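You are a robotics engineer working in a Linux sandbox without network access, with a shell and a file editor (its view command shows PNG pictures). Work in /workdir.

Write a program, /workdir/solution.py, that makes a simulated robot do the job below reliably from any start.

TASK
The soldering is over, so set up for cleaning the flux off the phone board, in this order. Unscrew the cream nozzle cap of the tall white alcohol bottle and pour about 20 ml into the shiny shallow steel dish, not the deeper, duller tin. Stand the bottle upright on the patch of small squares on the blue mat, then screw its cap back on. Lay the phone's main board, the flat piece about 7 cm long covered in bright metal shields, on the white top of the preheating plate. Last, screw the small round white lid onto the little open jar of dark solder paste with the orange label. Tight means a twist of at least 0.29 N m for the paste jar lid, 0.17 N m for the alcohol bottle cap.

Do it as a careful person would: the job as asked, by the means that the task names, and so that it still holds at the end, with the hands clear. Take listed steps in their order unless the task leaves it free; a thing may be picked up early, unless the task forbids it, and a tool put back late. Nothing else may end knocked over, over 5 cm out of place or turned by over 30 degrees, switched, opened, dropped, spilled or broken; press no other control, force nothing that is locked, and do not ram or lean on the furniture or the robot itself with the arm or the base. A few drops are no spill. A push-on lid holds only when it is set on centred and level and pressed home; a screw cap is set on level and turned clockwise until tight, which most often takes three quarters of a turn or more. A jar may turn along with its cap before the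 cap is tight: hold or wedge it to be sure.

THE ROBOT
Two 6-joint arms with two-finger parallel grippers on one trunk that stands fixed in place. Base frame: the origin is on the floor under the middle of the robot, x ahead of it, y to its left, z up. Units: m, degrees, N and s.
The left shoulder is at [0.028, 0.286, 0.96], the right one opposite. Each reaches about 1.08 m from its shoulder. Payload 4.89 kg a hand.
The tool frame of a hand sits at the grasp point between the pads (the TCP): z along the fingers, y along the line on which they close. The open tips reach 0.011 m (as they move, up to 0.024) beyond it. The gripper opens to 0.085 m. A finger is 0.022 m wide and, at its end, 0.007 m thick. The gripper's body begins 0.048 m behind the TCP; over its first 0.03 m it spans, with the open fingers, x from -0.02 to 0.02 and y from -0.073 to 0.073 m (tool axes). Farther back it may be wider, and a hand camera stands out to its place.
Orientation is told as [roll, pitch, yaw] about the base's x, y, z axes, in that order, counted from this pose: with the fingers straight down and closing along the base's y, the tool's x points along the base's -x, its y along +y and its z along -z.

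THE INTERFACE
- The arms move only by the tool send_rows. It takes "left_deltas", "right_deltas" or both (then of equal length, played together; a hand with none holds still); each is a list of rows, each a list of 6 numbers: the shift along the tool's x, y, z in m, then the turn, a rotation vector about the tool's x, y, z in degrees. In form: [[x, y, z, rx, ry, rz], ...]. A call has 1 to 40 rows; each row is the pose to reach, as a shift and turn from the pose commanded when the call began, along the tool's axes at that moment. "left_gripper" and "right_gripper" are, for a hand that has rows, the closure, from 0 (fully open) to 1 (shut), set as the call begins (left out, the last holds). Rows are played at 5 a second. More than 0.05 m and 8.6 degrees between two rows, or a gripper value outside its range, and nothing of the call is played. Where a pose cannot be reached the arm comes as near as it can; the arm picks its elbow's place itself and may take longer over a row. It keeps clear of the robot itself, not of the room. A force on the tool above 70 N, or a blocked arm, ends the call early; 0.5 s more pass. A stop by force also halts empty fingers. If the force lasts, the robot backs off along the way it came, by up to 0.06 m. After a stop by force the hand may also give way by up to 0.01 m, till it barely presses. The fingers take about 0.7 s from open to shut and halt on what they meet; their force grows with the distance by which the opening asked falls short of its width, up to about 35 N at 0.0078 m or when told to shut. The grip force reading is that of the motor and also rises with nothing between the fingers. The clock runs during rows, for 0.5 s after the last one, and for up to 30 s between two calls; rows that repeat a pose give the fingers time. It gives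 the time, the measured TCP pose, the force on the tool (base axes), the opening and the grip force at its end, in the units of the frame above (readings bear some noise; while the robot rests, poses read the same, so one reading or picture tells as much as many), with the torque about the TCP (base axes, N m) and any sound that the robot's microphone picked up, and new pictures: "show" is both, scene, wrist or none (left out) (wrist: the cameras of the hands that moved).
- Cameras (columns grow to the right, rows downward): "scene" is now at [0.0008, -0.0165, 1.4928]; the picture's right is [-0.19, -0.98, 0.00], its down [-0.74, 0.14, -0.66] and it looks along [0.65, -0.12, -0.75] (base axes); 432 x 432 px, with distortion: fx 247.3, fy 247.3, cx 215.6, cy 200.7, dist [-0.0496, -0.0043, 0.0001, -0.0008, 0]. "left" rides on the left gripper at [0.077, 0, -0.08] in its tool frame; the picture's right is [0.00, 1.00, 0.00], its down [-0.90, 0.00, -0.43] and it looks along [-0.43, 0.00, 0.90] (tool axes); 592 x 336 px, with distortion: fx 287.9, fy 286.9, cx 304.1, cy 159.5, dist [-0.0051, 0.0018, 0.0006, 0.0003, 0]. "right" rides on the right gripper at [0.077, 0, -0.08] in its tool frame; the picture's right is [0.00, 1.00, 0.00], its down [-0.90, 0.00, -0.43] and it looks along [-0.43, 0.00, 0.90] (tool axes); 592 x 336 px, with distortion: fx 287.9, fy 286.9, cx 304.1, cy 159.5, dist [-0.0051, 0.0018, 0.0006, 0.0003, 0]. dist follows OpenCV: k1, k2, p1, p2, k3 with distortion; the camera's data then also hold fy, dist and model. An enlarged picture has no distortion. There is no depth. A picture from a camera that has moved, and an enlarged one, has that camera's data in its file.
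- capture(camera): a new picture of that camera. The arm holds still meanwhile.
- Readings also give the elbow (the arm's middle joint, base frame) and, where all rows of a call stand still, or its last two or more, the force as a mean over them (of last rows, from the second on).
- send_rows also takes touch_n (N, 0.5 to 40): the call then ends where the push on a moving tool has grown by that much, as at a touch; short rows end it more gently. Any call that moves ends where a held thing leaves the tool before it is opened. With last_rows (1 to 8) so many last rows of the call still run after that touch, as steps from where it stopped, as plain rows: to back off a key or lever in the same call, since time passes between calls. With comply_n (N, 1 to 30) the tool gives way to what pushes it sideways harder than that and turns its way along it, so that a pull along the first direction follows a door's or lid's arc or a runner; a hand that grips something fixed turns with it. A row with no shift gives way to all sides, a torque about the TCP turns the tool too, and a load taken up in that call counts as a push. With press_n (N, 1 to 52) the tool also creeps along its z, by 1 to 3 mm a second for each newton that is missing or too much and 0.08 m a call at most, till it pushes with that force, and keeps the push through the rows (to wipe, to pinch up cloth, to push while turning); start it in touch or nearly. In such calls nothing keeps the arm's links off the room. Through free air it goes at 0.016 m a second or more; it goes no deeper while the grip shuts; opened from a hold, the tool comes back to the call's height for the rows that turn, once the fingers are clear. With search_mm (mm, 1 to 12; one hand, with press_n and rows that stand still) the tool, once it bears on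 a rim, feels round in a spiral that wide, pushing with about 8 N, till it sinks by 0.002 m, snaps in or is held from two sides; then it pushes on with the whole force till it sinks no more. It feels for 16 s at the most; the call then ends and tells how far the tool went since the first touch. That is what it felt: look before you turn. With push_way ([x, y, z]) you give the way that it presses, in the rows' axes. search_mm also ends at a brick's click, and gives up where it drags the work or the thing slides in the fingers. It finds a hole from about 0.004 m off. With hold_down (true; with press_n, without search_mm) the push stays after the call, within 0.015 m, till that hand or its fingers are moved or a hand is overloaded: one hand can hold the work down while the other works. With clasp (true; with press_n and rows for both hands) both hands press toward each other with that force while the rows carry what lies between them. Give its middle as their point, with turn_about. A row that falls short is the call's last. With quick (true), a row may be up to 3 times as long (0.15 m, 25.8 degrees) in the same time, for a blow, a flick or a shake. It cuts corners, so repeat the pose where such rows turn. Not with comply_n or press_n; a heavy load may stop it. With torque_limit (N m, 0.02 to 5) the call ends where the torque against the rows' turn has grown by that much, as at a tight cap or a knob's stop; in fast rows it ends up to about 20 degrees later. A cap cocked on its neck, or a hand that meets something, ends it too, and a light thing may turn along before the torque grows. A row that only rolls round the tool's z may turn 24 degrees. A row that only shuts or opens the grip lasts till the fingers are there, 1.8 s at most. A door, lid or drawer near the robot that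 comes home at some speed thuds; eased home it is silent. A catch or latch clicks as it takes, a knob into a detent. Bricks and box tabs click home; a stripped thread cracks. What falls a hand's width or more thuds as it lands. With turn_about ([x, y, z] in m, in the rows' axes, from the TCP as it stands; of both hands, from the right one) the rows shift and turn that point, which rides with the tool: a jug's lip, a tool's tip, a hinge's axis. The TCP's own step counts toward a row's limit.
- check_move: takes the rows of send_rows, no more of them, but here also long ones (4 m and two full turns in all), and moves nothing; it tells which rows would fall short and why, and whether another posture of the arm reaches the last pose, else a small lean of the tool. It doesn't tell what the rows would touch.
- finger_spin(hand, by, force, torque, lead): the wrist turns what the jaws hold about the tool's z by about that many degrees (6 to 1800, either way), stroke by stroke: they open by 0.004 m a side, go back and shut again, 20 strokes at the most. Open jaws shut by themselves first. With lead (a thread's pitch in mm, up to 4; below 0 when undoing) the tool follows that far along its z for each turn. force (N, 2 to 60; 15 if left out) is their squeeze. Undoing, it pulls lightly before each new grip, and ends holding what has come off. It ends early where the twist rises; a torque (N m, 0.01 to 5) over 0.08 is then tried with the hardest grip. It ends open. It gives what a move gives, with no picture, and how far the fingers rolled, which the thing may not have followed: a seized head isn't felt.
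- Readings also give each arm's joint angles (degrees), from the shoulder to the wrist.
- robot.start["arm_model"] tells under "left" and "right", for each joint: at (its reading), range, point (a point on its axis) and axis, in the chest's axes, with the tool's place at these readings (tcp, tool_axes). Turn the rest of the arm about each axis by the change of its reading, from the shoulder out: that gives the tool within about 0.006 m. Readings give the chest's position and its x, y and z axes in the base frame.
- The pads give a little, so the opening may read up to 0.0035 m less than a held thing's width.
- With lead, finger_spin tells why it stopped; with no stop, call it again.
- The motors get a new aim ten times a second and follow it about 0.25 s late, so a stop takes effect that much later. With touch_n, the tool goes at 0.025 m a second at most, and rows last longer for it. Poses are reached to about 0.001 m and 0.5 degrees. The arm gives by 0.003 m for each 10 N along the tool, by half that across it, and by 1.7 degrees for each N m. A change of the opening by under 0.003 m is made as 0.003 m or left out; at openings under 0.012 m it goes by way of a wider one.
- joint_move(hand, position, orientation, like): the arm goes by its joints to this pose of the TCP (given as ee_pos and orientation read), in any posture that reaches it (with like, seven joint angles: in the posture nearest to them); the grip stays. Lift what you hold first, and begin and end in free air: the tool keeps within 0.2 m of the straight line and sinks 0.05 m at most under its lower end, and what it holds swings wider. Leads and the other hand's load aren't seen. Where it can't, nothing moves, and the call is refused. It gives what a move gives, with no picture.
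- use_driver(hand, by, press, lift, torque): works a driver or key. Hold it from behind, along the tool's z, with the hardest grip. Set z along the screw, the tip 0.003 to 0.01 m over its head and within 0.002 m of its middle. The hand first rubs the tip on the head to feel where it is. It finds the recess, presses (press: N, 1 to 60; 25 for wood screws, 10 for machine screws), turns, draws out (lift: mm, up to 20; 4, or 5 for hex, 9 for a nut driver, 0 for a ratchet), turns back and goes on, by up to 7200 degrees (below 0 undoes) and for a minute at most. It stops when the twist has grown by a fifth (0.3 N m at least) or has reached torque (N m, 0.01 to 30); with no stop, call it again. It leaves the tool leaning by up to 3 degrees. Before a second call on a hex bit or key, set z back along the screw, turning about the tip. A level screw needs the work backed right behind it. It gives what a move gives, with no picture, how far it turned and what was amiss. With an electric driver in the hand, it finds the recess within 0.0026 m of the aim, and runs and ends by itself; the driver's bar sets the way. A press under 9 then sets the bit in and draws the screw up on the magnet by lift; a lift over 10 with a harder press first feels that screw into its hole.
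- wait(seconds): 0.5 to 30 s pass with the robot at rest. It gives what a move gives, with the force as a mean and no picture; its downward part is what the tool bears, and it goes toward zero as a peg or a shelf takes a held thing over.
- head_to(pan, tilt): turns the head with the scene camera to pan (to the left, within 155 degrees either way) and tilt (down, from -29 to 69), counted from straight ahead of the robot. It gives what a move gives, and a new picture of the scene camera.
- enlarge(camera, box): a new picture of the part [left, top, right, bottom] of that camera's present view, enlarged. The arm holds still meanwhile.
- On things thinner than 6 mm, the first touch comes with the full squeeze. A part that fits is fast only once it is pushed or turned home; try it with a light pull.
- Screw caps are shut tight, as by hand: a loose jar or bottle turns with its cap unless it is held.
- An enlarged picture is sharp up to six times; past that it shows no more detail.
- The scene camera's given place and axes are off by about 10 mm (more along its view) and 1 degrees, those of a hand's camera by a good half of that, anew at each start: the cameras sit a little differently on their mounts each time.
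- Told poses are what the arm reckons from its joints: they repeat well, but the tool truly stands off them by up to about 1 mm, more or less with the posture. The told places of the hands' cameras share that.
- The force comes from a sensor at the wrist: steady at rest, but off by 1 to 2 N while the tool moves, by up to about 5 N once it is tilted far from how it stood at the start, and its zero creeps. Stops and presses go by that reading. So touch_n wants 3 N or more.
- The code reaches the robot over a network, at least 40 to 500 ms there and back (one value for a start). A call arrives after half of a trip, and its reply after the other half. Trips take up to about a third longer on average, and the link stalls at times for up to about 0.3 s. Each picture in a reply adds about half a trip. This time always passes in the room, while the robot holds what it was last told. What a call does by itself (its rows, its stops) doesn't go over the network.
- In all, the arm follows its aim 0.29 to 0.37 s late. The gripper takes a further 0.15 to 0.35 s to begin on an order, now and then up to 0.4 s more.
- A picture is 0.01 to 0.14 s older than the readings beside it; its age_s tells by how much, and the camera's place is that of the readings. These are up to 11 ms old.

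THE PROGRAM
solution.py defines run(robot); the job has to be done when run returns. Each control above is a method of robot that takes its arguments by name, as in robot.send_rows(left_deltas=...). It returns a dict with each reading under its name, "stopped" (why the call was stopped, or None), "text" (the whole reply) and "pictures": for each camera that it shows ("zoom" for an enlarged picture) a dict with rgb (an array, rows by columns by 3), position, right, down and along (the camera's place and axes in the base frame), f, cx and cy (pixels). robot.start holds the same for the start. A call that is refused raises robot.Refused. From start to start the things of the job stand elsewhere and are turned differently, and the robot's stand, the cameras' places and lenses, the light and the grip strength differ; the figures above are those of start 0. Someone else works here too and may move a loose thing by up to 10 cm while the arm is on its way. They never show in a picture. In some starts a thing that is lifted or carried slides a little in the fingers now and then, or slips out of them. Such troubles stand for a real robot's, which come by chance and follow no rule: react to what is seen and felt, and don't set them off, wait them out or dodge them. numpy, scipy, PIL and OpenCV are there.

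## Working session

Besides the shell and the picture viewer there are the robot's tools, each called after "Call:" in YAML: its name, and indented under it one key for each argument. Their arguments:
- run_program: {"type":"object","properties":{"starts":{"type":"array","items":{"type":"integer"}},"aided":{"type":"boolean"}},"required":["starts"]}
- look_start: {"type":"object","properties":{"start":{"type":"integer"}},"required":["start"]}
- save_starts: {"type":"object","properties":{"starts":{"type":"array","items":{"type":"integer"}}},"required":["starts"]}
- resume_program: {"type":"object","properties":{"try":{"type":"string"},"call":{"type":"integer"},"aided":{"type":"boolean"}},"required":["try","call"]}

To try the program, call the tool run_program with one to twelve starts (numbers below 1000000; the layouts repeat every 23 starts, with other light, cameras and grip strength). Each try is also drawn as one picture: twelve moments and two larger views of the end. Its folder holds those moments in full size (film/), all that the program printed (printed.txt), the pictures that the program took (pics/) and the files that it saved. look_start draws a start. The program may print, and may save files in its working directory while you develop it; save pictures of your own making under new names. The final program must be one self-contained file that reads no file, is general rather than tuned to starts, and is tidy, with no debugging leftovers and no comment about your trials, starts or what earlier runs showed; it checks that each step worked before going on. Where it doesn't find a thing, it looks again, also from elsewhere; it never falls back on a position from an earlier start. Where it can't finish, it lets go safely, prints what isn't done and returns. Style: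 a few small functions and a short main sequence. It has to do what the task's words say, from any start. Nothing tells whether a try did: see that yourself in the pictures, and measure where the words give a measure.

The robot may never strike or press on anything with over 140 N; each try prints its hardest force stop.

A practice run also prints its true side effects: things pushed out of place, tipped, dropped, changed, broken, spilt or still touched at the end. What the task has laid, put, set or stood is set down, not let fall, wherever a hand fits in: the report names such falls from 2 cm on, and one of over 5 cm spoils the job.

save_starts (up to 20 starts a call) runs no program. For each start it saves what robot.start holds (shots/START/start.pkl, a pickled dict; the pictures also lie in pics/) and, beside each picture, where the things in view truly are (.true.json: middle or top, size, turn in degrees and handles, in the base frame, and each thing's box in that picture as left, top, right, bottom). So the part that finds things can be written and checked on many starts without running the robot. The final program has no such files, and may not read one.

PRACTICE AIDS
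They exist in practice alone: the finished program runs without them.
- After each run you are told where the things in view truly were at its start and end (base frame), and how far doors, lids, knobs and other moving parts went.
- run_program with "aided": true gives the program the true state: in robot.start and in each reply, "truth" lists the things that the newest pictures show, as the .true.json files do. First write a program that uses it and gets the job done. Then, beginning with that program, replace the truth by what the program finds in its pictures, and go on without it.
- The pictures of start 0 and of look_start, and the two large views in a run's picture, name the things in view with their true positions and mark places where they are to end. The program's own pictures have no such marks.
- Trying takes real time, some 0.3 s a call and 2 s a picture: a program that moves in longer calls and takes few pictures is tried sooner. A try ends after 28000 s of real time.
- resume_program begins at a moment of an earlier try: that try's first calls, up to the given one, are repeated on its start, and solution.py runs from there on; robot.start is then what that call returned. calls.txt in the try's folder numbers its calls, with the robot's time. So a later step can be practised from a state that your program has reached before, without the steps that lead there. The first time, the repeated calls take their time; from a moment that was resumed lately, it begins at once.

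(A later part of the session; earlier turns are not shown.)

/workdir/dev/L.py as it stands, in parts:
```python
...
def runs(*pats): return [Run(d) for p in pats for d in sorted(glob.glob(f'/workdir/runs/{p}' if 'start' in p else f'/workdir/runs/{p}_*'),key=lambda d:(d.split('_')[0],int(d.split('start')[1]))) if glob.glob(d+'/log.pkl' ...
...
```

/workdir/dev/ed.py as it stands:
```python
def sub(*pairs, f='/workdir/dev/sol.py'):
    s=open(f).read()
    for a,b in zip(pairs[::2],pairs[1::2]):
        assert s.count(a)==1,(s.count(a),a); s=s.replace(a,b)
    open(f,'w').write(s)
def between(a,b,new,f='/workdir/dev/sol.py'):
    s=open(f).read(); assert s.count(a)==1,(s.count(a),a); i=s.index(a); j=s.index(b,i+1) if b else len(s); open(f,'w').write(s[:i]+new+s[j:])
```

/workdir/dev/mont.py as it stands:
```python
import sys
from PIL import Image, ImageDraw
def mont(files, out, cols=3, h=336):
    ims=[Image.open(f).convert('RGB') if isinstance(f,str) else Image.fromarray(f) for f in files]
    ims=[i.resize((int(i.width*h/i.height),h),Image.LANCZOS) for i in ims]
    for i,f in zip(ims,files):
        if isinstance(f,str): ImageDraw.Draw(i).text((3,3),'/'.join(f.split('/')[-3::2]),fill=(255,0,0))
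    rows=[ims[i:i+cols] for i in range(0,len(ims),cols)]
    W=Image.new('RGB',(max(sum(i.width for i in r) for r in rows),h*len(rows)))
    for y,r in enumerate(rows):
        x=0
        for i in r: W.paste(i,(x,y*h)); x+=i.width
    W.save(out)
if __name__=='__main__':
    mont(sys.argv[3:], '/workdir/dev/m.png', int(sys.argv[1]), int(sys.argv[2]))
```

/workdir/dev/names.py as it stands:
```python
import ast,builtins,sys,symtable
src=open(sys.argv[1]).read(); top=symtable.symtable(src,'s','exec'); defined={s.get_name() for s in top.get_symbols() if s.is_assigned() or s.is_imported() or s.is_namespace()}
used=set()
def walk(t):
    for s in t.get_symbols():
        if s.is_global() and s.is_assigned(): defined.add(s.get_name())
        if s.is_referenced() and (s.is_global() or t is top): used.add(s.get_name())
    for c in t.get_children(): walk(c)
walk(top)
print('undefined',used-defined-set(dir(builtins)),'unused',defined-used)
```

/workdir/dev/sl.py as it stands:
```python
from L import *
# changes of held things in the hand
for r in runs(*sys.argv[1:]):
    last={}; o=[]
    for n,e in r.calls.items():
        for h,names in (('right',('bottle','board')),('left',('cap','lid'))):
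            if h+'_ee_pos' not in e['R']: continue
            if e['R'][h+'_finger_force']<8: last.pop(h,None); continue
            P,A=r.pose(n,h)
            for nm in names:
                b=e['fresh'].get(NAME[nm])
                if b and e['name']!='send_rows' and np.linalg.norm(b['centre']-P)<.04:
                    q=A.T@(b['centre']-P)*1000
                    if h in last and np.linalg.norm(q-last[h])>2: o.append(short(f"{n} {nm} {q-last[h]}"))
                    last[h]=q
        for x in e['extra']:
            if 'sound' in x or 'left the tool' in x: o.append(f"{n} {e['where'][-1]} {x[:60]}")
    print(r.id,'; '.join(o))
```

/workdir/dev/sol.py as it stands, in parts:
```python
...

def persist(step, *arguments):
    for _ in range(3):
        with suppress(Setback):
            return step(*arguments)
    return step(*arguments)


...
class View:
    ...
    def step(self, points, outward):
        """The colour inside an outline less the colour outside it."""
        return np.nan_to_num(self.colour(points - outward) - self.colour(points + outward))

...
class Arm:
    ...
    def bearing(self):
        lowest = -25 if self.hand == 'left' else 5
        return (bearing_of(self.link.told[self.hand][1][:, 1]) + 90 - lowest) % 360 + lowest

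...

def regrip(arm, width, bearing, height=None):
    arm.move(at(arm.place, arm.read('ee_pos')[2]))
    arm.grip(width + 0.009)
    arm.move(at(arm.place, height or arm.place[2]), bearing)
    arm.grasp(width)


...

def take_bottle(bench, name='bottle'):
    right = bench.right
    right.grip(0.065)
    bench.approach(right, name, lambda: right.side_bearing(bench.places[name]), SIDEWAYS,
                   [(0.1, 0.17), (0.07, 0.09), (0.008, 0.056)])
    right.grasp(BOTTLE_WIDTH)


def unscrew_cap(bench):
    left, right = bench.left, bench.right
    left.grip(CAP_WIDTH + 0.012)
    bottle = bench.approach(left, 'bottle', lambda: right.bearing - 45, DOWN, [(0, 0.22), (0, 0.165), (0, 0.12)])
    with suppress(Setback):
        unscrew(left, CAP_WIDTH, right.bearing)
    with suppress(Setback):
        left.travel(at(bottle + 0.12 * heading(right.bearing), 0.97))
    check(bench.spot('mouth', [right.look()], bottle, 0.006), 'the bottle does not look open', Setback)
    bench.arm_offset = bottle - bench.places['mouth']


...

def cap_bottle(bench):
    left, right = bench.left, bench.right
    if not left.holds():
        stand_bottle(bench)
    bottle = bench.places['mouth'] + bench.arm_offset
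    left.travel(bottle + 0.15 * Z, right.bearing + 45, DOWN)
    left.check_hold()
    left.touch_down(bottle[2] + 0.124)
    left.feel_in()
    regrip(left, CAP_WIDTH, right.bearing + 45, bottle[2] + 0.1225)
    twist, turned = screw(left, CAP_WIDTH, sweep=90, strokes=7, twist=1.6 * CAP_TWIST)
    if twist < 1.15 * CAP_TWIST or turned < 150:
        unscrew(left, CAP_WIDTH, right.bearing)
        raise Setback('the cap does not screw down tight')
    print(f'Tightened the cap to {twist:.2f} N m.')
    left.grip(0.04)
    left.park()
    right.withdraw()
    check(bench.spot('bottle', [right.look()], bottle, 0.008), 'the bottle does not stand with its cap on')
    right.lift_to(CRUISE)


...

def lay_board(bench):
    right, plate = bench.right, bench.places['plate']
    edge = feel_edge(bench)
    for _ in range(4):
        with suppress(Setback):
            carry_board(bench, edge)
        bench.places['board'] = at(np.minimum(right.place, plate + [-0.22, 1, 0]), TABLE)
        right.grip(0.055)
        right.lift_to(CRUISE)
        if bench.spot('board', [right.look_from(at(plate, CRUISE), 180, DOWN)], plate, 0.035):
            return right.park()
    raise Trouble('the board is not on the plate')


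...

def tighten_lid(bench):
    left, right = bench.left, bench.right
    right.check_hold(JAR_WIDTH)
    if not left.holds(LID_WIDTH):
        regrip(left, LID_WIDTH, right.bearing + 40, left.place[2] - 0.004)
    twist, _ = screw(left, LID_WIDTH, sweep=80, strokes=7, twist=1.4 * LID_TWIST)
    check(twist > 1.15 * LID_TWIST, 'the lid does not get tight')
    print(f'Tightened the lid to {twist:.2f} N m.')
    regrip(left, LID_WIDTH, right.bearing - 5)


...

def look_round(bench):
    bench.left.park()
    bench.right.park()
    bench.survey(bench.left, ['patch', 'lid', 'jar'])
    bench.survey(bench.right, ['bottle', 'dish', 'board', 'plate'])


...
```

Call:
run_program:
  starts: [142,147,148,149,150,151,153,154,155,156,158,159]
  aided: true

```text
start 142: the program ran to its end; ended at 721 s after 390 calls; force stops 0; side effects: none; picture: runs/038_start142/film.png
truly, at the start (base frame, m): alcohol bottle middle [0.618, -0.045, 0.803], turned -49.0 degrees; steel dipping dish middle [0.518, -0.038, 0.764], turned -166.0 degrees; mat screw grid top [0.599, 0.124, 0.753], turned -90.0 degrees; phone main board middle [0.607, -0.112, 0.751], turned -17.0 degrees; preheating plate top top [0.855, -0.11, 0.829], turned -90.0 degrees; solder paste jar middle [0.662, 0.127, 0.768], turned 52.0 degrees; scrap tin middle [0.705, -0.21, 0.768], turned -90.0 degrees; scrap shield middle [0.705, -0.224, 0.755], turned 0.0 degrees; scrap shield middle [0.693, -0.203, 0.755], turned -120.0 degrees; paste jar lid middle [0.57, 0.19, 0.757], turned -90.0 degrees; scrap shield middle [0.717, -0.203, 0.755], turned 120.0 degrees; stencil case middle [0.512, 0.25, 0.754], turned -90.0 degrees; plastic pry pick middle [0.545, 0.25, 0.753], turned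 -90.0 degrees; preheating plate switch middle [0.767, -0.19, 0.775], turned to -0.0 degrees (shut 0.0, open 44.0); flux syringe cap middle [0.529, 0.31, 0.762], turned 118.0 degrees; alcohol bottle cap middle [0.618, -0.045, 0.865], turned -49.0 degrees
truly, at the end (base frame, m): alcohol bottle middle [0.541, 0.11, 0.806], turned -36.0 degrees; steel dipping dish middle [0.518, -0.038, 0.764], turned -166.0 degrees; mat screw grid top [0.599, 0.124, 0.753], turned -90.0 degrees; phone main board middle [0.84, -0.108, 0.83], turned 91.0 degrees; preheating plate top top [0.855, -0.11, 0.829], turned -90.0 degrees; solder paste jar middle [0.663, 0.127, 0.768], turned 53.0 degrees; grey screwdriver middle [0.529, 0.343, 0.761], turned 125.0 degrees; toothbrush middle [0.525, 0.417, 0.758], turned 129.0 degrees; flux syringe middle [0.562, 0.328, 0.762], turned 118.0 degrees; flux syringe cap middle [0.529, 0.31, 0.762], turned 118.0 degrees; crumpled tissue middle [0.6, 0.44, 0.76]; earpiece speaker middle [0.554, 0.298, 0.754], turned -89.0 degrees; flex cable middle [0.633, 0.339, 0.755], turned -90.0 degrees; stencil case middle [0.512, 0.25, 0.754], turned -90.0 degrees; plastic pry pick middle [0.545, 0.25, 0.753], turned -90.0 degrees; phone battery middle [0.617, 0.27, 0.76], turned -91.0 degrees
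truly, parts that move: preheating plate switch turns from 0 (shut) to 44 (open) degrees: -0 at the start, -0 to -0 on the way, -0 at the end; plate temperature dial turns from 0 (shut) to 270 (open) degrees: 0 at the start, 0 to 0 on the way, 0 at the end; tweezers arm turns from 0 (shut) to 3 (open) degrees: -0 at the start, -0 to -0 on the way, -0 at the end; focus knob turns from -300 (shut) to 300 (open) degrees: -0.2 at the start, -0.2 to -0.2 on the way, -0.2 at the end
Poured about 19 ml.
Tightened the cap to 0.28 N m.
Tightened the lid to 0.43 N m.
The bench is set up.

start 147: the program ran to its end; ended at 679 s after 392 calls; force stops 0; side effects: none; picture: runs/038_start147/film.png
truly, at the start (base frame, m): alcohol bottle middle [0.538, 0.07, 0.803], turned -177.0 degrees; steel dipping dish middle [0.565, -0.062, 0.764], turned 170.0 degrees; mat screw grid top [0.549, 0.174, 0.753], turned -90.0 degrees; phone main board middle [0.47, -0.06, 0.751], turned -44.0 degrees; preheating plate top top [0.805, -0.06, 0.829], turned -90.0 degrees; solder paste jar middle [0.455, 0.146, 0.768], turned 55.0 degrees; alcohol bottle cap middle [0.538, 0.07, 0.865], turned -177.0 degrees; phone battery middle [0.567, 0.32, 0.76], turned -91.0 degrees; paste jar lid middle [0.52, 0.24, 0.757], turned -90.0 degrees; opened phone middle [0.579, 0.318, 0.757], turned -91.0 degrees; marker pen middle [0.653, 0.272, 0.757], turned -1.0 degrees; plastic pry pick middle [0.495, 0.3, 0.753], turned -90.0 degrees; marker pen cap middle [0.653, 0.322, 0.757], turned -1.0 degrees; earpiece speaker middle [0.504, 0.348, 0.754], turned -89.0 degrees; purple screwdriver middle [0.671, 0.303, 0.757], turned 2.0 degrees; flux syringe middle [0.512, 0.378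, 0.762], turned 118.0 degrees
truly, at the end (base frame, m): alcohol bottle middle [0.593, 0.157, 0.806], turned -170.0 degrees; steel dipping dish middle [0.565, -0.062, 0.764], turned 170.0 degrees; mat screw grid top [0.549, 0.174, 0.753], turned -90.0 degrees; phone main board middle [0.803, -0.055, 0.83], turned 91.0 degrees; preheating plate top top [0.805, -0.06, 0.829], turned -90.0 degrees; solder paste jar middle [0.454, 0.145, 0.768], turned 49.0 degrees; flux syringe middle [0.512, 0.378, 0.762], turned 118.0 degrees; flux syringe cap middle [0.479, 0.36, 0.762], turned 118.0 degrees; grey screwdriver middle [0.479, 0.393, 0.761], turned 125.0 degrees; earpiece speaker middle [0.504, 0.348, 0.754], turned -89.0 degrees; phone battery middle [0.567, 0.32, 0.76], turned -91.0 degrees; flex cable middle [0.583, 0.389, 0.755], turned -90.0 degrees; charging board middle [0.577, 0.414, 0.754], turned -90.0 degrees; alcohol bottle cap middle [0.593, 0.157, 0.868], turned -74.0 degrees; opened phone middle [0.579, 0.318, 0.757], turned -91.0 degrees; toothbrush middle [0.475, 0.467, 0.758], turned 129.0 degrees
truly, parts that move: plate temperature dial turns from 0 (shut) to 270 (open) degrees: 0 at the start, 0 to 0 on the way, 0 at the end; preheating plate switch turns from 0 (shut) to 44 (open) degrees: -0 at the start, -0 to -0 on the way, -0 at the end; tweezers arm turns from 0 (shut) to 3 (open) degrees: -0 at the start, -0 to -0 on the way, -0 at the end
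Poured about 21 ml.
Tightened the cap to 0.30 N m.
Tightened the lid to 0.46 N m.
The bench is set up.

start 148: the program ran to its end; ended at 733 s after 426 calls; force stops 0; side effects: none; picture: runs/038_start148/film.png
truly, at the start (base frame, m): alcohol bottle middle [0.38, -0.072, 0.803], turned 25.0 degrees; steel dipping dish middle [0.563, -0.102, 0.764], turned -120.0 degrees; mat screw grid top [0.499, 0.074, 0.753], turned -90.0 degrees; phone main board middle [0.514, -0.246, 0.751], turned -146.0 degrees; preheating plate top top [0.755, -0.16, 0.829], turned -90.0 degrees; solder paste jar middle [0.55, 0.094, 0.768], turned -33.0 degrees; preheating plate switch middle [0.667, -0.24, 0.775], turned to -0.0 degrees (shut 0.0, open 44.0); scrap tin middle [0.605, -0.26, 0.768], turned -90.0 degrees; scrap shield middle [0.605, -0.274, 0.755], turned 0.0 degrees; scrap shield middle [0.617, -0.253, 0.755], turned 120.0 degrees; plate temperature dial middle [0.67, -0.184, 0.779], turned to 0.0 degrees (shut 0.0, open 270.0); scrap shield middle [0.593, -0.253, 0.755], turned -120.0 degrees; preheating plate middle [0.754, -0.16, 0.789], turned -90.0 degrees; phone battery middle [0.517, 0.22, 0.76], turned -91.0 degrees; opened phone middle [0.529, 0.218, 0.757], turned -91.0 degrees; paste jar lid middle [0.47, 0.14, 0.757], turned -90.0 degrees
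truly, at the end (base frame, m): alcohol bottle middle [0.441, 0.057, 0.806], turned 14.0 degrees; steel dipping dish middle [0.563, -0.102, 0.764], turned -120.0 degrees; mat screw grid top [0.499, 0.074, 0.753], turned -90.0 degrees; phone main board middle [0.751, -0.162, 0.83], turned 91.0 degrees; preheating plate top top [0.755, -0.16, 0.829], turned -90.0 degrees; solder paste jar middle [0.55, 0.094, 0.768], turned -36.0 degrees; focus knob middle [0.561, 0.624, 0.965], turned to -0.2 degrees (shut -300.0, open 300.0); crumpled tissue middle [0.5, 0.39, 0.76]; toothbrush middle [0.425, 0.367, 0.758], turned 129.0 degrees; flex cable middle [0.533, 0.289, 0.755], turned -90.0 degrees; flux syringe middle [0.462, 0.278, 0.762], turned 118.0 degrees; steel pry card middle [0.596, 0.435, 0.753], turned -89.0 degrees; black screwdriver middle [0.544, 0.534, 0.768], turned -174.0 degrees; clear dust cap middle [0.631, 0.469, 0.771], turned -85.0 degrees; pry card sleeve middle [0.636, 0.431, 0.758], turned -90.0 degrees; iron temperature dial middle [0.685, 0.456, 0.787], turned to 180.0 degrees (shut 0.0, open 270.0)
truly, parts that move: preheating plate switch turns from 0 (shut) to 44 (open) degrees: -0 at the start, -0 to -0 on the way, -0 at the end; plate temperature dial turns from 0 (shut) to 270 (open) degrees: 0 at the start, 0 to 0 on the way, 0 at the end; focus knob turns from -300 (shut) to 300 (open) degrees: -0.2 at the start, -0.2 to -0.2 on the way, -0.2 at the end; tweezers arm turns from 0 (shut) to 3 (open) degrees: -0 at the start, -0 to -0 on the way, -0 at the end; iron temperature dial turns from 0 (shut) to 270 (open) degrees: 180 at the start, 180 to 180 on the way, 180 at the end
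Poured about 19 ml.
Tightened the cap to 0.28 N m.
Tightened the lid to 0.47 N m.
The bench is set up.

start 149: the program ran to its end; ended at 734 s after 364 calls; force stops 0; side effects: none; picture: runs/038_start149/film.png
truly, at the start (base frame, m): alcohol bottle middle [0.498, -0.178, 0.803], turned 121.0 degrees; steel dipping dish middle [0.66, -0.07, 0.764], turned 79.0 degrees; mat screw grid top [0.549, 0.124, 0.753], turned -90.0 degrees; phone main board middle [0.572, -0.192, 0.751], turned 62.0 degrees; preheating plate top top [0.805, -0.11, 0.829], turned -90.0 degrees; solder paste jar middle [0.426, 0.127, 0.769], turned 35.0 degrees; alcohol bottle cap middle [0.498, -0.178, 0.865], turned 121.0 degrees; marker pen middle [0.653, 0.222, 0.757], turned -1.0 degrees; iron stand middle [0.735, 0.215, 0.772], turned -90.0 degrees; paste jar lid middle [0.52, 0.19, 0.757], turned -90.0 degrees; tweezers arm middle [0.677, 0.261, 0.757], turned to -0.0 degrees (shut 0.0, open 3.0); marker pen cap middle [0.653, 0.272, 0.757], turned -1.0 degrees; purple screwdriver middle [0.671, 0.253, 0.757], turned 2.0 degrees; opened phone middle [0.579, 0.268, 0.757], turned -91.0 degrees; phone battery middle [0.567, 0.27, 0.76], turned -91.0 degrees; tweezers middle [0.677, 0.268, 0.754], turned -177.0 degrees
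truly, at the end (base frame, m): alcohol bottle middle [0.587, 0.103, 0.806], turned 138.0 degrees; steel dipping dish middle [0.66, -0.07, 0.764], turned 79.0 degrees; mat screw grid top [0.549, 0.124, 0.753], turned -90.0 degrees; phone main board middle [0.794, -0.11, 0.83], turned 90.0 degrees; preheating plate top top [0.805, -0.11, 0.829], turned -90.0 degrees; solder paste jar middle [0.428, 0.126, 0.769], turned 28.0 degrees; flux syringe middle [0.512, 0.328, 0.762], turned 118.0 degrees; grey screwdriver middle [0.479, 0.343, 0.761], turned 125.0 degrees; toothbrush middle [0.475, 0.417, 0.758], turned 129.0 degrees; crumpled tissue middle [0.55, 0.44, 0.76]; flux syringe cap middle [0.479, 0.31, 0.762], turned 118.0 degrees; charging board middle [0.577, 0.364, 0.754], turned -90.0 degrees; flex cable middle [0.583, 0.339, 0.755], turned -90.0 degrees; green film scrap middle [0.587, 0.394, 0.753], turned -90.0 degrees; dark sim tray middle [0.602, 0.385, 0.756], turned -90.0 degrees; earpiece speaker middle [0.504, 0.298, 0.754], turned -89.0 degrees
truly, parts that move: tweezers arm turns from 0 (shut) to 3 (open) degrees: -0 at the start, -0 to -0 on the way, -0 at the end; plate temperature dial turns from 0 (shut) to 270 (open) degrees: 0 at the start, 0 to 0 on the way, 0 at the end; preheating plate switch turns from 0 (shut) to 44 (open) degrees: -0 at the start, -0 to -0 on the way, -0 at the end
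Poured about 19 ml.
Tightened the cap to 0.34 N m.
Tightened the lid to 0.45 N m.
The bench is set up.

start 150: the program ran to its end; ended at 766 s after 388 calls; force stops 0; side effects: none; picture: runs/038_start150/film.png
truly, at the start (base frame, m): alcohol bottle middle [0.45, -0.066, 0.803], turned -95.0 degrees; steel dipping dish middle [0.624, -0.066, 0.764], turned -134.0 degrees; mat screw grid top [0.549, 0.074, 0.753], turned -90.0 degrees; phone main board middle [0.514, -0.24, 0.751], turned 38.0 degrees; preheating plate top top [0.805, -0.16, 0.829], turned -90.0 degrees; solder paste jar middle [0.583, 0.093, 0.768], turned 163.0 degrees; marker pen cap middle [0.653, 0.222, 0.757], turned -1.0 degrees; tweezers arm middle [0.677, 0.211, 0.757], turned to -0.0 degrees (shut 0.0, open 3.0); purple screwdriver middle [0.671, 0.203, 0.757], turned 2.0 degrees; tweezers middle [0.677, 0.218, 0.754], turned -177.0 degrees; marker pen middle [0.653, 0.172, 0.757], turned -1.0 degrees; vibration motor middle [0.631, 0.257, 0.754], turned -90.0 degrees; solder mask vial middle [0.672, 0.308, 0.759], turned 1.0 degrees; iron stand middle [0.735, 0.165, 0.772], turned -90.0 degrees; proximity sensor middle [0.634, 0.287, 0.754], turned -90.0 degrees; boot lead middle [0.669, 0.308, 0.759], turned -91.0 degrees
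truly, at the end (base frame, m): alcohol bottle middle [0.493, 0.061, 0.806], turned -91.0 degrees; steel dipping dish middle [0.624, -0.066, 0.764], turned -134.0 degrees; mat screw grid top [0.549, 0.074, 0.753], turned -90.0 degrees; phone main board middle [0.801, -0.161, 0.83], turned 89.0 degrees; preheating plate top top [0.805, -0.16, 0.829], turned -90.0 degrees; solder paste jar middle [0.583, 0.092, 0.768], turned 151.0 degrees; focus knob middle [0.611, 0.624, 0.965], turned to -0.2 degrees (shut -300.0, open 300.0); crumpled tissue middle [0.55, 0.39, 0.76]; toothbrush middle [0.475, 0.367, 0.758], turned 129.0 degrees; flux syringe middle [0.512, 0.278, 0.762], turned 118.0 degrees; charging board middle [0.577, 0.314, 0.754], turned -90.0 degrees; grey screwdriver middle [0.479, 0.293, 0.761], turned 125.0 degrees; flux syringe cap middle [0.479, 0.26, 0.762], turned 118.0 degrees; flex cable middle [0.583, 0.289, 0.755], turned -90.0 degrees; board holder middle [0.51, 0.523, 0.769], turned -64.0 degrees; loudspeaker module middle [0.646, 0.392, 0.754], turned -90.0 degrees
truly, parts that move: tweezers arm turns from 0 (shut) to 3 (open) degrees: -0 at the start, -0 to -0 on the way, -0 at the end; focus knob turns from -300 (shut) to 300 (open) degrees: -0.2 at the start, -0.2 to -0.2 on the way, -0.2 at the end; preheating plate switch turns from 0 (shut) to 44 (open) degrees: -0 at the start, -0 to -0 on the way, -0 at the end; plate temperature dial turns from 0 (shut) to 270 (open) degrees: 0 at the start, 0 to 0 on the way, 0 at the end
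Poured about 20 ml.
Tightened the cap to 0.30 N m.
Tightened the lid to 0.43 N m.
The bench is set up.

start 151: the program ran to its end; ended at 645 s after 375 calls; force stops 0; side effects: none; picture: runs/038_start151/film.png
truly, at the start (base frame, m): alcohol bottle middle [0.527, -0.062, 0.803], turned -173.0 degrees; steel dipping dish middle [0.693, -0.05, 0.764], turned -1.0 degrees; mat screw grid top [0.599, 0.174, 0.753], turned -90.0 degrees; phone main board middle [0.53, 0.013, 0.751], turned -113.0 degrees; preheating plate top top [0.855, -0.06, 0.829], turned -90.0 degrees; solder paste jar middle [0.588, 0.149, 0.768], turned -17.0 degrees; alcohol bottle cap middle [0.527, -0.062, 0.865], turned -173.0 degrees; phone battery middle [0.617, 0.32, 0.76], turned -91.0 degrees; opened phone middle [0.629, 0.318, 0.757], turned -91.0 degrees; flux syringe middle [0.562, 0.378, 0.762], turned 118.0 degrees; flux syringe cap middle [0.529, 0.36, 0.762], turned 118.0 degrees; earpiece speaker middle [0.554, 0.348, 0.754], turned -89.0 degrees; plastic pry pick middle [0.545, 0.3, 0.753], turned -90.0 degrees; paste jar lid middle [0.57, 0.24, 0.757], turned -90.0 degrees; grey screwdriver middle [0.529, 0.393, 0.761], turned 125.0 degrees; flex cable middle [0.633, 0.389, 0.755], turned -90.0 degrees
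truly, at the end (base frame, m): alcohol bottle middle [0.654, 0.157, 0.806], turned -156.0 degrees; steel dipping dish middle [0.693, -0.05, 0.764], turned -1.0 degrees; mat screw grid top [0.599, 0.174, 0.753], turned -90.0 degrees; phone main board middle [0.845, -0.06, 0.83], turned 88.0 degrees; preheating plate top top [0.855, -0.06, 0.829], turned -90.0 degrees; solder paste jar middle [0.588, 0.148, 0.768], turned -10.0 degrees; grey screwdriver middle [0.529, 0.393, 0.761], turned 125.0 degrees; flux syringe middle [0.562, 0.378, 0.762], turned 118.0 degrees; earpiece speaker middle [0.554, 0.348, 0.754], turned -89.0 degrees; toothbrush middle [0.525, 0.467, 0.758], turned 129.0 degrees; stencil case middle [0.512, 0.3, 0.754], turned -90.0 degrees; plastic pry pick middle [0.545, 0.3, 0.753], turned -90.0 degrees; phone battery middle [0.617, 0.32, 0.76], turned -91.0 degrees; flex cable middle [0.633, 0.389, 0.755], turned -90.0 degrees; charging board middle [0.627, 0.414, 0.754], turned -90.0 degrees; crumpled tissue middle [0.6, 0.49, 0.76]
truly, parts that move: plate temperature dial turns from 0 (shut) to 270 (open) degrees: 0 at the start, 0 to 0 on the way, 0 at the end; preheating plate switch turns from 0 (shut) to 44 (open) degrees: -0 at the start, -0 to -0 on the way, -0 at the end; tweezers arm turns from 0 (shut) to 3 (open) degrees: -0 at the start, -0 to -0 on the way, -0 at the end
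Poured about 19 ml.
Tightened the cap to 0.28 N m.
Tightened the lid to 0.46 N m.
The bench is set up.

start 153: the program ran to its end; ended at 777 s after 406 calls; force stops 0; side effects: none; picture: runs/038_start153/film.png
truly, at the start (base frame, m): alcohol bottle middle [0.578, -0.015, 0.803], turned -161.0 degrees; steel dipping dish middle [0.663, -0.046, 0.764], turned 110.0 degrees; mat screw grid top [0.549, 0.174, 0.753], turned -90.0 degrees; phone main board middle [0.435, 0.076, 0.751], turned -170.0 degrees; preheating plate top top [0.805, -0.06, 0.829], turned -90.0 degrees; solder paste jar middle [0.542, 0.167, 0.768], turned 31.0 degrees; alcohol bottle cap middle [0.578, -0.015, 0.865], turned -161.0 degrees; phone battery middle [0.567, 0.32, 0.76], turned -91.0 degrees; opened phone middle [0.579, 0.318, 0.757], turned -91.0 degrees; flux syringe middle [0.512, 0.378, 0.762], turned 118.0 degrees; paste jar lid middle [0.52, 0.24, 0.757], turned -90.0 degrees; scrap tin middle [0.655, -0.16, 0.768], turned -90.0 degrees; plastic pry pick middle [0.495, 0.3, 0.753], turned -90.0 degrees; flux syringe cap middle [0.479, 0.36, 0.762], turned 118.0 degrees; earpiece speaker middle [0.504, 0.348, 0.754], turned -89.0 degrees; scrap shield middle [0.643, -0.153, 0.755], turned -120.0 degrees
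truly, at the end (base frame, m): alcohol bottle middle [0.608, 0.157, 0.806], turned -145.0 degrees; steel dipping dish middle [0.663, -0.046, 0.764], turned 110.0 degrees; mat screw grid top [0.549, 0.174, 0.753], turned -90.0 degrees; phone main board middle [0.804, -0.057, 0.83], turned 90.0 degrees; preheating plate top top [0.805, -0.06, 0.829], turned -90.0 degrees; solder paste jar middle [0.54, 0.167, 0.768], turned 16.0 degrees; flux syringe middle [0.512, 0.378, 0.762], turned 118.0 degrees; flux syringe cap middle [0.479, 0.36, 0.762], turned 118.0 degrees; grey screwdriver middle [0.479, 0.393, 0.761], turned 125.0 degrees; earpiece speaker middle [0.504, 0.348, 0.754], turned -89.0 degrees; phone battery middle [0.567, 0.32, 0.76], turned -91.0 degrees; flex cable middle [0.583, 0.389, 0.755], turned -90.0 degrees; opened phone middle [0.579, 0.318, 0.757], turned -91.0 degrees; alcohol bottle cap middle [0.608, 0.157, 0.868], turned -139.0 degrees; plastic pry pick middle [0.495, 0.3, 0.753], turned -90.0 degrees; toothbrush middle [0.475, 0.467, 0.758], turned 129.0 degrees
truly, parts that move: plate temperature dial turns from 0 (shut) to 270 (open) degrees: 0 at the start, 0 to 0 on the way, 0 at the end; preheating plate switch turns from 0 (shut) to 44 (open) degrees: -0 at the start, -0 to -0 on the way, -0 at the end; tweezers arm turns from 0 (shut) to 3 (open) degrees: -0 at the start, -0 to -0 on the way, -0 at the end
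Poured about 20 ml.
Tightened the cap to 0.33 N m.
Tightened the lid to 0.47 N m.
The bench is set up.

start 154: the program ran to its end; ended at 736 s after 352 calls; force stops 0; side effects: none; picture: runs/038_start154/film.png
truly, at the start (base frame, m): alcohol bottle middle [0.54, 0.014, 0.803], turned -165.0 degrees; steel dipping dish middle [0.62, 0.029, 0.764], turned 76.0 degrees; mat screw grid top [0.549, 0.174, 0.753], turned -90.0 degrees; phone main board middle [0.45, 0.062, 0.751], turned 61.0 degrees; preheating plate top top [0.805, -0.06, 0.829], turned -90.0 degrees; solder paste jar middle [0.593, 0.179, 0.768], turned -56.0 degrees; alcohol bottle cap middle [0.54, 0.014, 0.865], turned -165.0 degrees; phone battery middle [0.567, 0.32, 0.76], turned -91.0 degrees; marker pen middle [0.653, 0.272, 0.757], turned -1.0 degrees; opened phone middle [0.579, 0.318, 0.757], turned -91.0 degrees; marker pen cap middle [0.653, 0.322, 0.757], turned -1.0 degrees; purple screwdriver middle [0.671, 0.303, 0.757], turned 2.0 degrees; tweezers arm middle [0.677, 0.311, 0.757], turned to -0.0 degrees (shut 0.0, open 3.0); vibration motor middle [0.631, 0.357, 0.754], turned -90.0 degrees; tweezers middle [0.677, 0.318, 0.754], turned -177.0 degrees; paste jar lid middle [0.52, 0.24, 0.757], turned -90.0 degrees
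truly, at the end (base frame, m): alcohol bottle middle [0.49, 0.153, 0.806], turned -152.0 degrees; steel dipping dish middle [0.62, 0.029, 0.764], turned 76.0 degrees; mat screw grid top [0.549, 0.174, 0.753], turned -90.0 degrees; phone main board middle [0.805, -0.062, 0.83], turned 90.0 degrees; preheating plate top top [0.805, -0.06, 0.829], turned -90.0 degrees; solder paste jar middle [0.594, 0.18, 0.768], turned -60.0 degrees; flux syringe middle [0.512, 0.378, 0.762], turned 118.0 degrees; flux syringe cap middle [0.479, 0.36, 0.762], turned 118.0 degrees; grey screwdriver middle [0.478, 0.393, 0.761], turned 125.0 degrees; earpiece speaker middle [0.504, 0.348, 0.754], turned -89.0 degrees; alcohol bottle cap middle [0.49, 0.153, 0.868], turned -145.0 degrees; phone battery middle [0.567, 0.32, 0.76], turned -91.0 degrees; flex cable middle [0.583, 0.389, 0.755], turned -90.0 degrees; opened phone middle [0.579, 0.318, 0.757], turned -91.0 degrees; plastic pry pick middle [0.495, 0.3, 0.753], turned -90.0 degrees; toothbrush middle [0.475, 0.467, 0.758], turned 129.0 degrees
truly, parts that move: tweezers arm turns from 0 (shut) to 3 (open) degrees: -0 at the start, -0 to -0 on the way, -0 at the end; plate temperature dial turns from 0 (shut) to 270 (open) degrees: 0 at the start, 0 to 0 on the way, 0 at the end; preheating plate switch turns from 0 (shut) to 44 (open) degrees: -0 at the start, -0 to -0 on the way, -0 at the end
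Poured about 19 ml.
Tightened the cap to 0.33 N m.
Tightened the lid to 0.49 N m.
The bench is set up.

start 155: the program ran to its end; ended at 745 s after 379 calls; force stops 0; side effects: none; picture: runs/038_start155/film.png
truly, at the start (base frame, m): alcohol bottle middle [0.42, -0.054, 0.803], turned -41.0 degrees; steel dipping dish middle [0.614, -0.037, 0.764], turned 88.0 degrees; mat screw grid top [0.499, 0.124, 0.753], turned -90.0 degrees; phone main board middle [0.45, -0.13, 0.751], turned 49.0 degrees; preheating plate top top [0.755, -0.11, 0.829], turned -90.0 degrees; solder paste jar middle [0.576, 0.109, 0.768], turned 141.0 degrees; scrap tin middle [0.605, -0.21, 0.768], turned -90.0 degrees; scrap shield middle [0.605, -0.224, 0.755], turned 0.0 degrees; scrap shield middle [0.593, -0.203, 0.755], turned -120.0 degrees; scrap shield middle [0.617, -0.203, 0.755], turned 120.0 degrees; alcohol bottle cap middle [0.42, -0.054, 0.865], turned -41.0 degrees; preheating plate switch middle [0.667, -0.19, 0.775], turned to -0.0 degrees (shut 0.0, open 44.0); phone battery middle [0.517, 0.27, 0.76], turned -91.0 degrees; paste jar lid middle [0.47, 0.19, 0.757], turned -90.0 degrees; opened phone middle [0.529, 0.268, 0.757], turned -91.0 degrees; marker pen middle [0.603, 0.222, 0.757], turned -1.0 degrees
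truly, at the end (base frame, m): alcohol bottle middle [0.443, 0.104, 0.806], turned -34.0 degrees; steel dipping dish middle [0.614, -0.037, 0.764], turned 88.0 degrees; mat screw grid top [0.499, 0.124, 0.753], turned -90.0 degrees; phone main board middle [0.746, -0.108, 0.83], turned 91.0 degrees; preheating plate top top [0.755, -0.11, 0.829], turned -90.0 degrees; solder paste jar middle [0.575, 0.11, 0.768], turned 137.0 degrees; crumpled tissue middle [0.5, 0.44, 0.76]; flux syringe middle [0.462, 0.328, 0.762], turned 118.0 degrees; toothbrush middle [0.425, 0.417, 0.758], turned 129.0 degrees; phone battery middle [0.517, 0.27, 0.76], turned -91.0 degrees; grey screwdriver middle [0.429, 0.343, 0.761], turned 125.0 degrees; earpiece speaker middle [0.454, 0.298, 0.754], turned -89.0 degrees; focus knob middle [0.561, 0.674, 0.965], turned to -0.2 degrees (shut -300.0, open 300.0); opened phone middle [0.529, 0.268, 0.757], turned -91.0 degrees; marker pen cap middle [0.603, 0.272, 0.757], turned -1.0 degrees; steel pry card middle [0.596, 0.485, 0.753], turned -89.0 degrees
truly, parts that move: preheating plate switch turns from 0 (shut) to 44 (open) degrees: -0 at the start, -0 to -0 on the way, -0 at the end; tweezers arm turns from 0 (shut) to 3 (open) degrees: -0 at the start, -0 to -0 on the way, -0 at the end; plate temperature dial turns from 0 (shut) to 270 (open) degrees: 0 at the start, 0 to 0 on the way, 0 at the end; focus knob turns from -300 (shut) to 300 (open) degrees: -0.2 at the start, -0.2 to -0.2 on the way, -0.2 at the end; soldering station switch turns from 0 (shut) to 44 (open) degrees: -0 at the start, -0 to -0 on the way, -0 at the end
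Poured about 19 ml.
Tightened the cap to 0.29 N m.
Tightened the lid to 0.43 N m.
The bench is set up.

start 156: the program ran to its end; ended at 615 s after 373 calls; force stops 0; side effects: none; picture: runs/038_start156/film.png
truly, at the start (base frame, m): alcohol bottle middle [0.405, -0.159, 0.803], turned -44.0 degrees; steel dipping dish middle [0.568, -0.058, 0.764], turned 68.0 degrees; mat screw grid top [0.499, 0.124, 0.753], turned -90.0 degrees; phone main board middle [0.476, -0.023, 0.751], turned 20.0 degrees; preheating plate top top [0.755, -0.11, 0.829], turned -90.0 degrees; solder paste jar middle [0.543, 0.184, 0.768], turned -131.0 degrees; paste jar lid middle [0.47, 0.19, 0.757], turned -90.0 degrees; phone battery middle [0.517, 0.27, 0.76], turned -91.0 degrees; marker pen middle [0.603, 0.222, 0.757], turned -1.0 degrees; opened phone middle [0.529, 0.268, 0.757], turned -91.0 degrees; plastic pry pick middle [0.445, 0.25, 0.753], turned -90.0 degrees; marker pen cap middle [0.603, 0.272, 0.757], turned -1.0 degrees; purple screwdriver middle [0.621, 0.253, 0.757], turned 2.0 degrees; tweezers arm middle [0.627, 0.261, 0.757], turned to -0.0 degrees (shut 0.0, open 3.0); tweezers middle [0.627, 0.268, 0.754], turned -177.0 degrees; vibration motor middle [0.581, 0.307, 0.754], turned -90.0 degrees
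truly, at the end (base frame, m): alcohol bottle middle [0.496, 0.106, 0.806], turned -53.0 degrees; steel dipping dish middle [0.568, -0.058, 0.764], turned 68.0 degrees; mat screw grid top [0.499, 0.124, 0.753], turned -90.0 degrees; phone main board middle [0.751, -0.111, 0.83], turned 90.0 degrees; preheating plate top top [0.755, -0.11, 0.829], turned -90.0 degrees; solder paste jar middle [0.542, 0.185, 0.768], turned -140.0 degrees; crumpled tissue middle [0.5, 0.44, 0.76]; flux syringe middle [0.462, 0.328, 0.762], turned 118.0 degrees; flex cable middle [0.533, 0.339, 0.755], turned -90.0 degrees; toothbrush middle [0.425, 0.417, 0.758], turned 129.0 degrees; flux syringe cap middle [0.429, 0.31, 0.762], turned 118.0 degrees; phone battery middle [0.517, 0.27, 0.76], turned -91.0 degrees; grey screwdriver middle [0.429, 0.343, 0.761], turned 125.0 degrees; earpiece speaker middle [0.454, 0.298, 0.754], turned -89.0 degrees; focus knob middle [0.561, 0.674, 0.965], turned to -0.2 degrees (shut -300.0, open 300.0); opened phone middle [0.529, 0.268, 0.757], turned -91.0 degrees
truly, parts that move: tweezers arm turns from 0 (shut) to 3 (open) degrees: -0 at the start, -0 to -0 on the way, -0 at the end; plate temperature dial turns from 0 (shut) to 270 (open) degrees: 0 at the start, 0 to 0 on the way, 0 at the end; preheating plate switch turns from 0 (shut) to 44 (open) degrees: -0 at the start, -0 to -0 on the way, -0 at the end; focus knob turns from -300 (shut) to 300 (open) degrees: -0.2 at the start, -0.2 to -0.2 on the way, -0.2 at the end
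Poured about 19 ml.
Tightened the cap to 0.28 N m.
Tightened the lid to 0.49 N m.
The bench is set up.

start 158: the program ran to its end; ended at 678 s after 379 calls; force stops 0; side effects: none; picture: runs/038_start158/film.png
truly, at the start (base frame, m): alcohol bottle middle [0.495, 0.069, 0.803], turned -172.0 degrees; steel dipping dish middle [0.617, 0.03, 0.764], turned -141.0 degrees; mat screw grid top [0.549, 0.174, 0.753], turned -90.0 degrees; phone main board middle [0.5, -0.143, 0.751], turned -58.0 degrees; preheating plate top top [0.805, -0.06, 0.829], turned -90.0 degrees; solder paste jar middle [0.436, 0.146, 0.768], turned -5.0 degrees; solder mask vial middle [0.672, 0.408, 0.759], turned 1.0 degrees; solder mask vial cap middle [0.672, 0.418, 0.759], turned 1.0 degrees; boot lead middle [0.669, 0.408, 0.759], turned -91.0 degrees; soldering station switch middle [0.732, 0.52, 0.782], turned to -0.0 degrees (shut 0.0, open 44.0); proximity sensor middle [0.634, 0.387, 0.754], turned -90.0 degrees; connector bracket middle [0.676, 0.453, 0.754], turned -90.0 degrees; shield plate middle [0.657, 0.453, 0.754], turned -90.0 degrees; scrap tin middle [0.655, -0.16, 0.768], turned -90.0 degrees; vibration motor middle [0.631, 0.357, 0.754], turned -90.0 degrees; small shield can middle [0.632, 0.439, 0.754], turned -90.0 degrees
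truly, at the end (base frame, m): alcohol bottle middle [0.587, 0.158, 0.806], turned -163.0 degrees; steel dipping dish middle [0.617, 0.03, 0.764], turned -141.0 degrees; mat screw grid top [0.549, 0.174, 0.753], turned -90.0 degrees; phone main board middle [0.803, -0.059, 0.83], turned 89.0 degrees; preheating plate top top [0.805, -0.06, 0.829], turned -90.0 degrees; solder paste jar middle [0.434, 0.145, 0.768], turned -5.0 degrees; flux syringe middle [0.512, 0.378, 0.762], turned 118.0 degrees; flux syringe cap middle [0.479, 0.36, 0.762], turned 118.0 degrees; grey screwdriver middle [0.479, 0.393, 0.761], turned 125.0 degrees; earpiece speaker middle [0.504, 0.348, 0.754], turned -89.0 degrees; phone battery middle [0.567, 0.32, 0.76], turned -91.0 degrees; alcohol bottle cap middle [0.587, 0.158, 0.868], turned -71.0 degrees; flex cable middle [0.583, 0.389, 0.755], turned -90.0 degrees; charging board middle [0.577, 0.414, 0.754], turned -90.0 degrees; steel spatula middle [0.558, 0.457, 0.755], turned 128.0 degrees; opened phone middle [0.579, 0.318, 0.757], turned -91.0 degrees
truly, parts that move: soldering station switch turns from 0 (shut) to 44 (open) degrees: -0 at the start, -0 to -0 on the way, -0 at the end; plate temperature dial turns from 0 (shut) to 270 (open) degrees: 0 at the start, 0 to 0 on the way, 0 at the end; preheating plate switch turns from 0 (shut) to 44 (open) degrees: -0 at the start, -0 to -0 on the way, -0 at the end; tweezers arm turns from 0 (shut) to 3 (open) degrees: -0 at the start, -0 to -0 on the way, -0 at the end
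Poured about 19 ml.
Tightened the cap to 0.28 N m.
Tightened the lid to 0.41 N m.
The bench is set up.

start 159: the program ran to its end; ended at 663 s after 362 calls; force stops 0; side effects: none; picture: runs/038_start159/film.png
truly, at the start (base frame, m): alcohol bottle middle [0.519, -0.133, 0.803], turned -39.0 degrees; steel dipping dish middle [0.68, 0.01, 0.764], turned -10.0 degrees; mat screw grid top [0.599, 0.174, 0.753], turned -90.0 degrees; phone main board middle [0.585, -0.137, 0.751], turned 166.0 degrees; preheating plate top top [0.855, -0.06, 0.829], turned -90.0 degrees; solder paste jar middle [0.654, 0.229, 0.768], turned -141.0 degrees; alcohol bottle cap middle [0.519, -0.133, 0.865], turned -39.0 degrees; paste jar lid middle [0.57, 0.24, 0.757], turned -90.0 degrees; stencil case middle [0.512, 0.3, 0.754], turned -90.0 degrees; plastic pry pick middle [0.545, 0.3, 0.753], turned -90.0 degrees; phone battery middle [0.617, 0.32, 0.76], turned -91.0 degrees; flux syringe cap middle [0.529, 0.36, 0.762], turned 118.0 degrees; earpiece speaker middle [0.554, 0.348, 0.754], turned -89.0 degrees; opened phone middle [0.629, 0.318, 0.757], turned -91.0 degrees; grey screwdriver middle [0.529, 0.393, 0.761], turned 125.0 degrees; flux syringe middle [0.562, 0.378, 0.762], turned 118.0 degrees
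truly, at the end (base frame, m): alcohol bottle middle [0.602, 0.156, 0.806], turned -20.0 degrees; steel dipping dish middle [0.68, 0.01, 0.764], turned -10.0 degrees; mat screw grid top [0.599, 0.174, 0.753], turned -90.0 degrees; phone main board middle [0.843, -0.062, 0.83], turned 92.0 degrees; preheating plate top top [0.855, -0.06, 0.829], turned -90.0 degrees; solder paste jar middle [0.653, 0.228, 0.768], turned -154.0 degrees; grey screwdriver middle [0.529, 0.393, 0.761], turned 125.0 degrees; flux syringe cap middle [0.529, 0.36, 0.762], turned 118.0 degrees; flux syringe middle [0.562, 0.378, 0.762], turned 118.0 degrees; earpiece speaker middle [0.554, 0.348, 0.754], turned -89.0 degrees; toothbrush middle [0.525, 0.467, 0.758], turned 129.0 degrees; alcohol bottle cap middle [0.602, 0.156, 0.868], turned 78.0 degrees; stencil case middle [0.512, 0.3, 0.754], turned -90.0 degrees; plastic pry pick middle [0.545, 0.3, 0.753], turned -90.0 degrees; phone battery middle [0.617, 0.32, 0.76], turned -91.0 degrees; flex cable middle [0.633, 0.389, 0.755], turned -90.0 degrees
truly, parts that move: plate temperature dial turns from 0 (shut) to 270 (open) degrees: 0 at the start, 0 to 0 on the way, 0 at the end; preheating plate switch turns from 0 (shut) to 44 (open) degrees: -0 at the start, -0 to -0 on the way, -0 at the end; tweezers arm turns from 0 (shut) to 3 (open) degrees: -0 at the start, -0 to -0 on the way, -0 at the end
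Poured about 20 ml.
Tightened the cap to 0.30 N m.
Tightened the lid to 0.41 N m.
The bench is set up.
```

```bash
cd /workdir/dev && cp sol.py sol_038.py && python sl.py 038 | cut -c1-200 && python - <<'E'
from L import *
for r in runs('038'):
    print(r.id[4:],[(e['value'][0]-24,e['T']['alcohol bottle']['tilt']) for e in r.L if e['kind']=='seat'])
from ed import *
sub('''def persist(step, *arguments):
    for _ in range(3):
        with suppress(Setback):
            return step(*arguments)
    return step(*arguments)''','''def persist(step, bench):
    """Does a step, beginning it anew after a setback."""
    for _ in range(3):
        with suppress(Setback):
            return step(bench)
    return step(bench)''',
'''def take_bottle(bench, name='bottle'):
''','''def take_bottle(bench, name='bottle'):
    """Takes the standing bottle from the side with the right hand."""
''',
'''def unscrew_cap(bench):
''','''def unscrew_cap(bench):
    """Unscrews the cap with the left hand, which keeps it till it goes back on."""
''',
'''def cap_bottle(bench):
''','''def cap_bottle(bench):
    """Screws the cap tight while the right hand holds the bottle, and lets both go."""
''',
'''def lay_board(bench):
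''','''def lay_board(bench):
    """Carries the board to the plate, again if it is not seen lying there."""
''',
'''def tighten_lid(bench):
''','''def tighten_lid(bench):
    """Screws the lid tight against the right hand, and takes a fresh hold of it."""
''',
'''def look_round(bench):
''','''def look_round(bench):
    """Finds all the things of the job."""
''',
'''def regrip(arm, width, bearing, height=None):
''','''def regrip(arm, width, bearing, height=None):
    """Lets go of a cap and takes it again at another bearing."""
''')
E
awk 'length>120{print FILENAME": "FNR": "length}' sol.py; python names.py sol.py; grep -n "open(\|pickle\|truth" sol.py; wc -l sol.py
```

```text
038_start142 84 bottle [-10.1 -0.4 3.4]; 84 cap [0. -1.2 -4.1]; 89 bottle [-2. 0.1 -1.2]
038_start147 225 play:339 stopped in row 1 (right hand): the held thing left the tool;
038_start148 98 bottle [-21. 0. 5.2]; 105 bottle [-2.1 -0.2 -0.1]
038_start149 
038_start150 91 cap [0.1 0. -2.1]
038_start151 
038_start153 
038_start154 
038_start155 91 bottle [-4.9 0.3 2.]; 91 cap [-0.1 0.7 -3.2]; 96 cap [-1.5 0.3 -2.1]
038_start156 
038_start158 142 bottle [-1.8 -0.3 -1.6]
038_start159 
start142 [(0, 3), (4, 4), (4, 0), (8, 0), (0, 0), (0, 0)]
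start147 [(0, 0), (0, 0), (0, 0), (0, 0)]
start148 [(4, 13), (4, 10), (12, 12), (12, 4), (0, 0), (0, 0), (0, 0), (0, 0)]
start149 [(0, 0), (0, 0), (0, 0), (0, 0)]
start150 [(0, 0), (0, 0), (0, 1), (0, 1)]
start151 [(0, 0), (0, 0), (0, 0), (0, 0)]
start153 [(0, 0), (0, 0), (0, 0), (0, 0), (0, 0), (0, 0)]
start154 [(0, 0), (0, 0), (0, 0), (0, 0)]
start155 [(0, 0), (0, 1), (4, 2), (4, 2)]
start156 [(0, 0), (0, 0), (0, 0), (0, 0)]
start158 [(0, 0), (0, 0), (0, 1), (0, 1)]
start159 [(0, 0), (0, 0), (0, 0), (0, 0)]
sol.py: 498: 123
undefined set() unused {'run'}
983 sol.py
```

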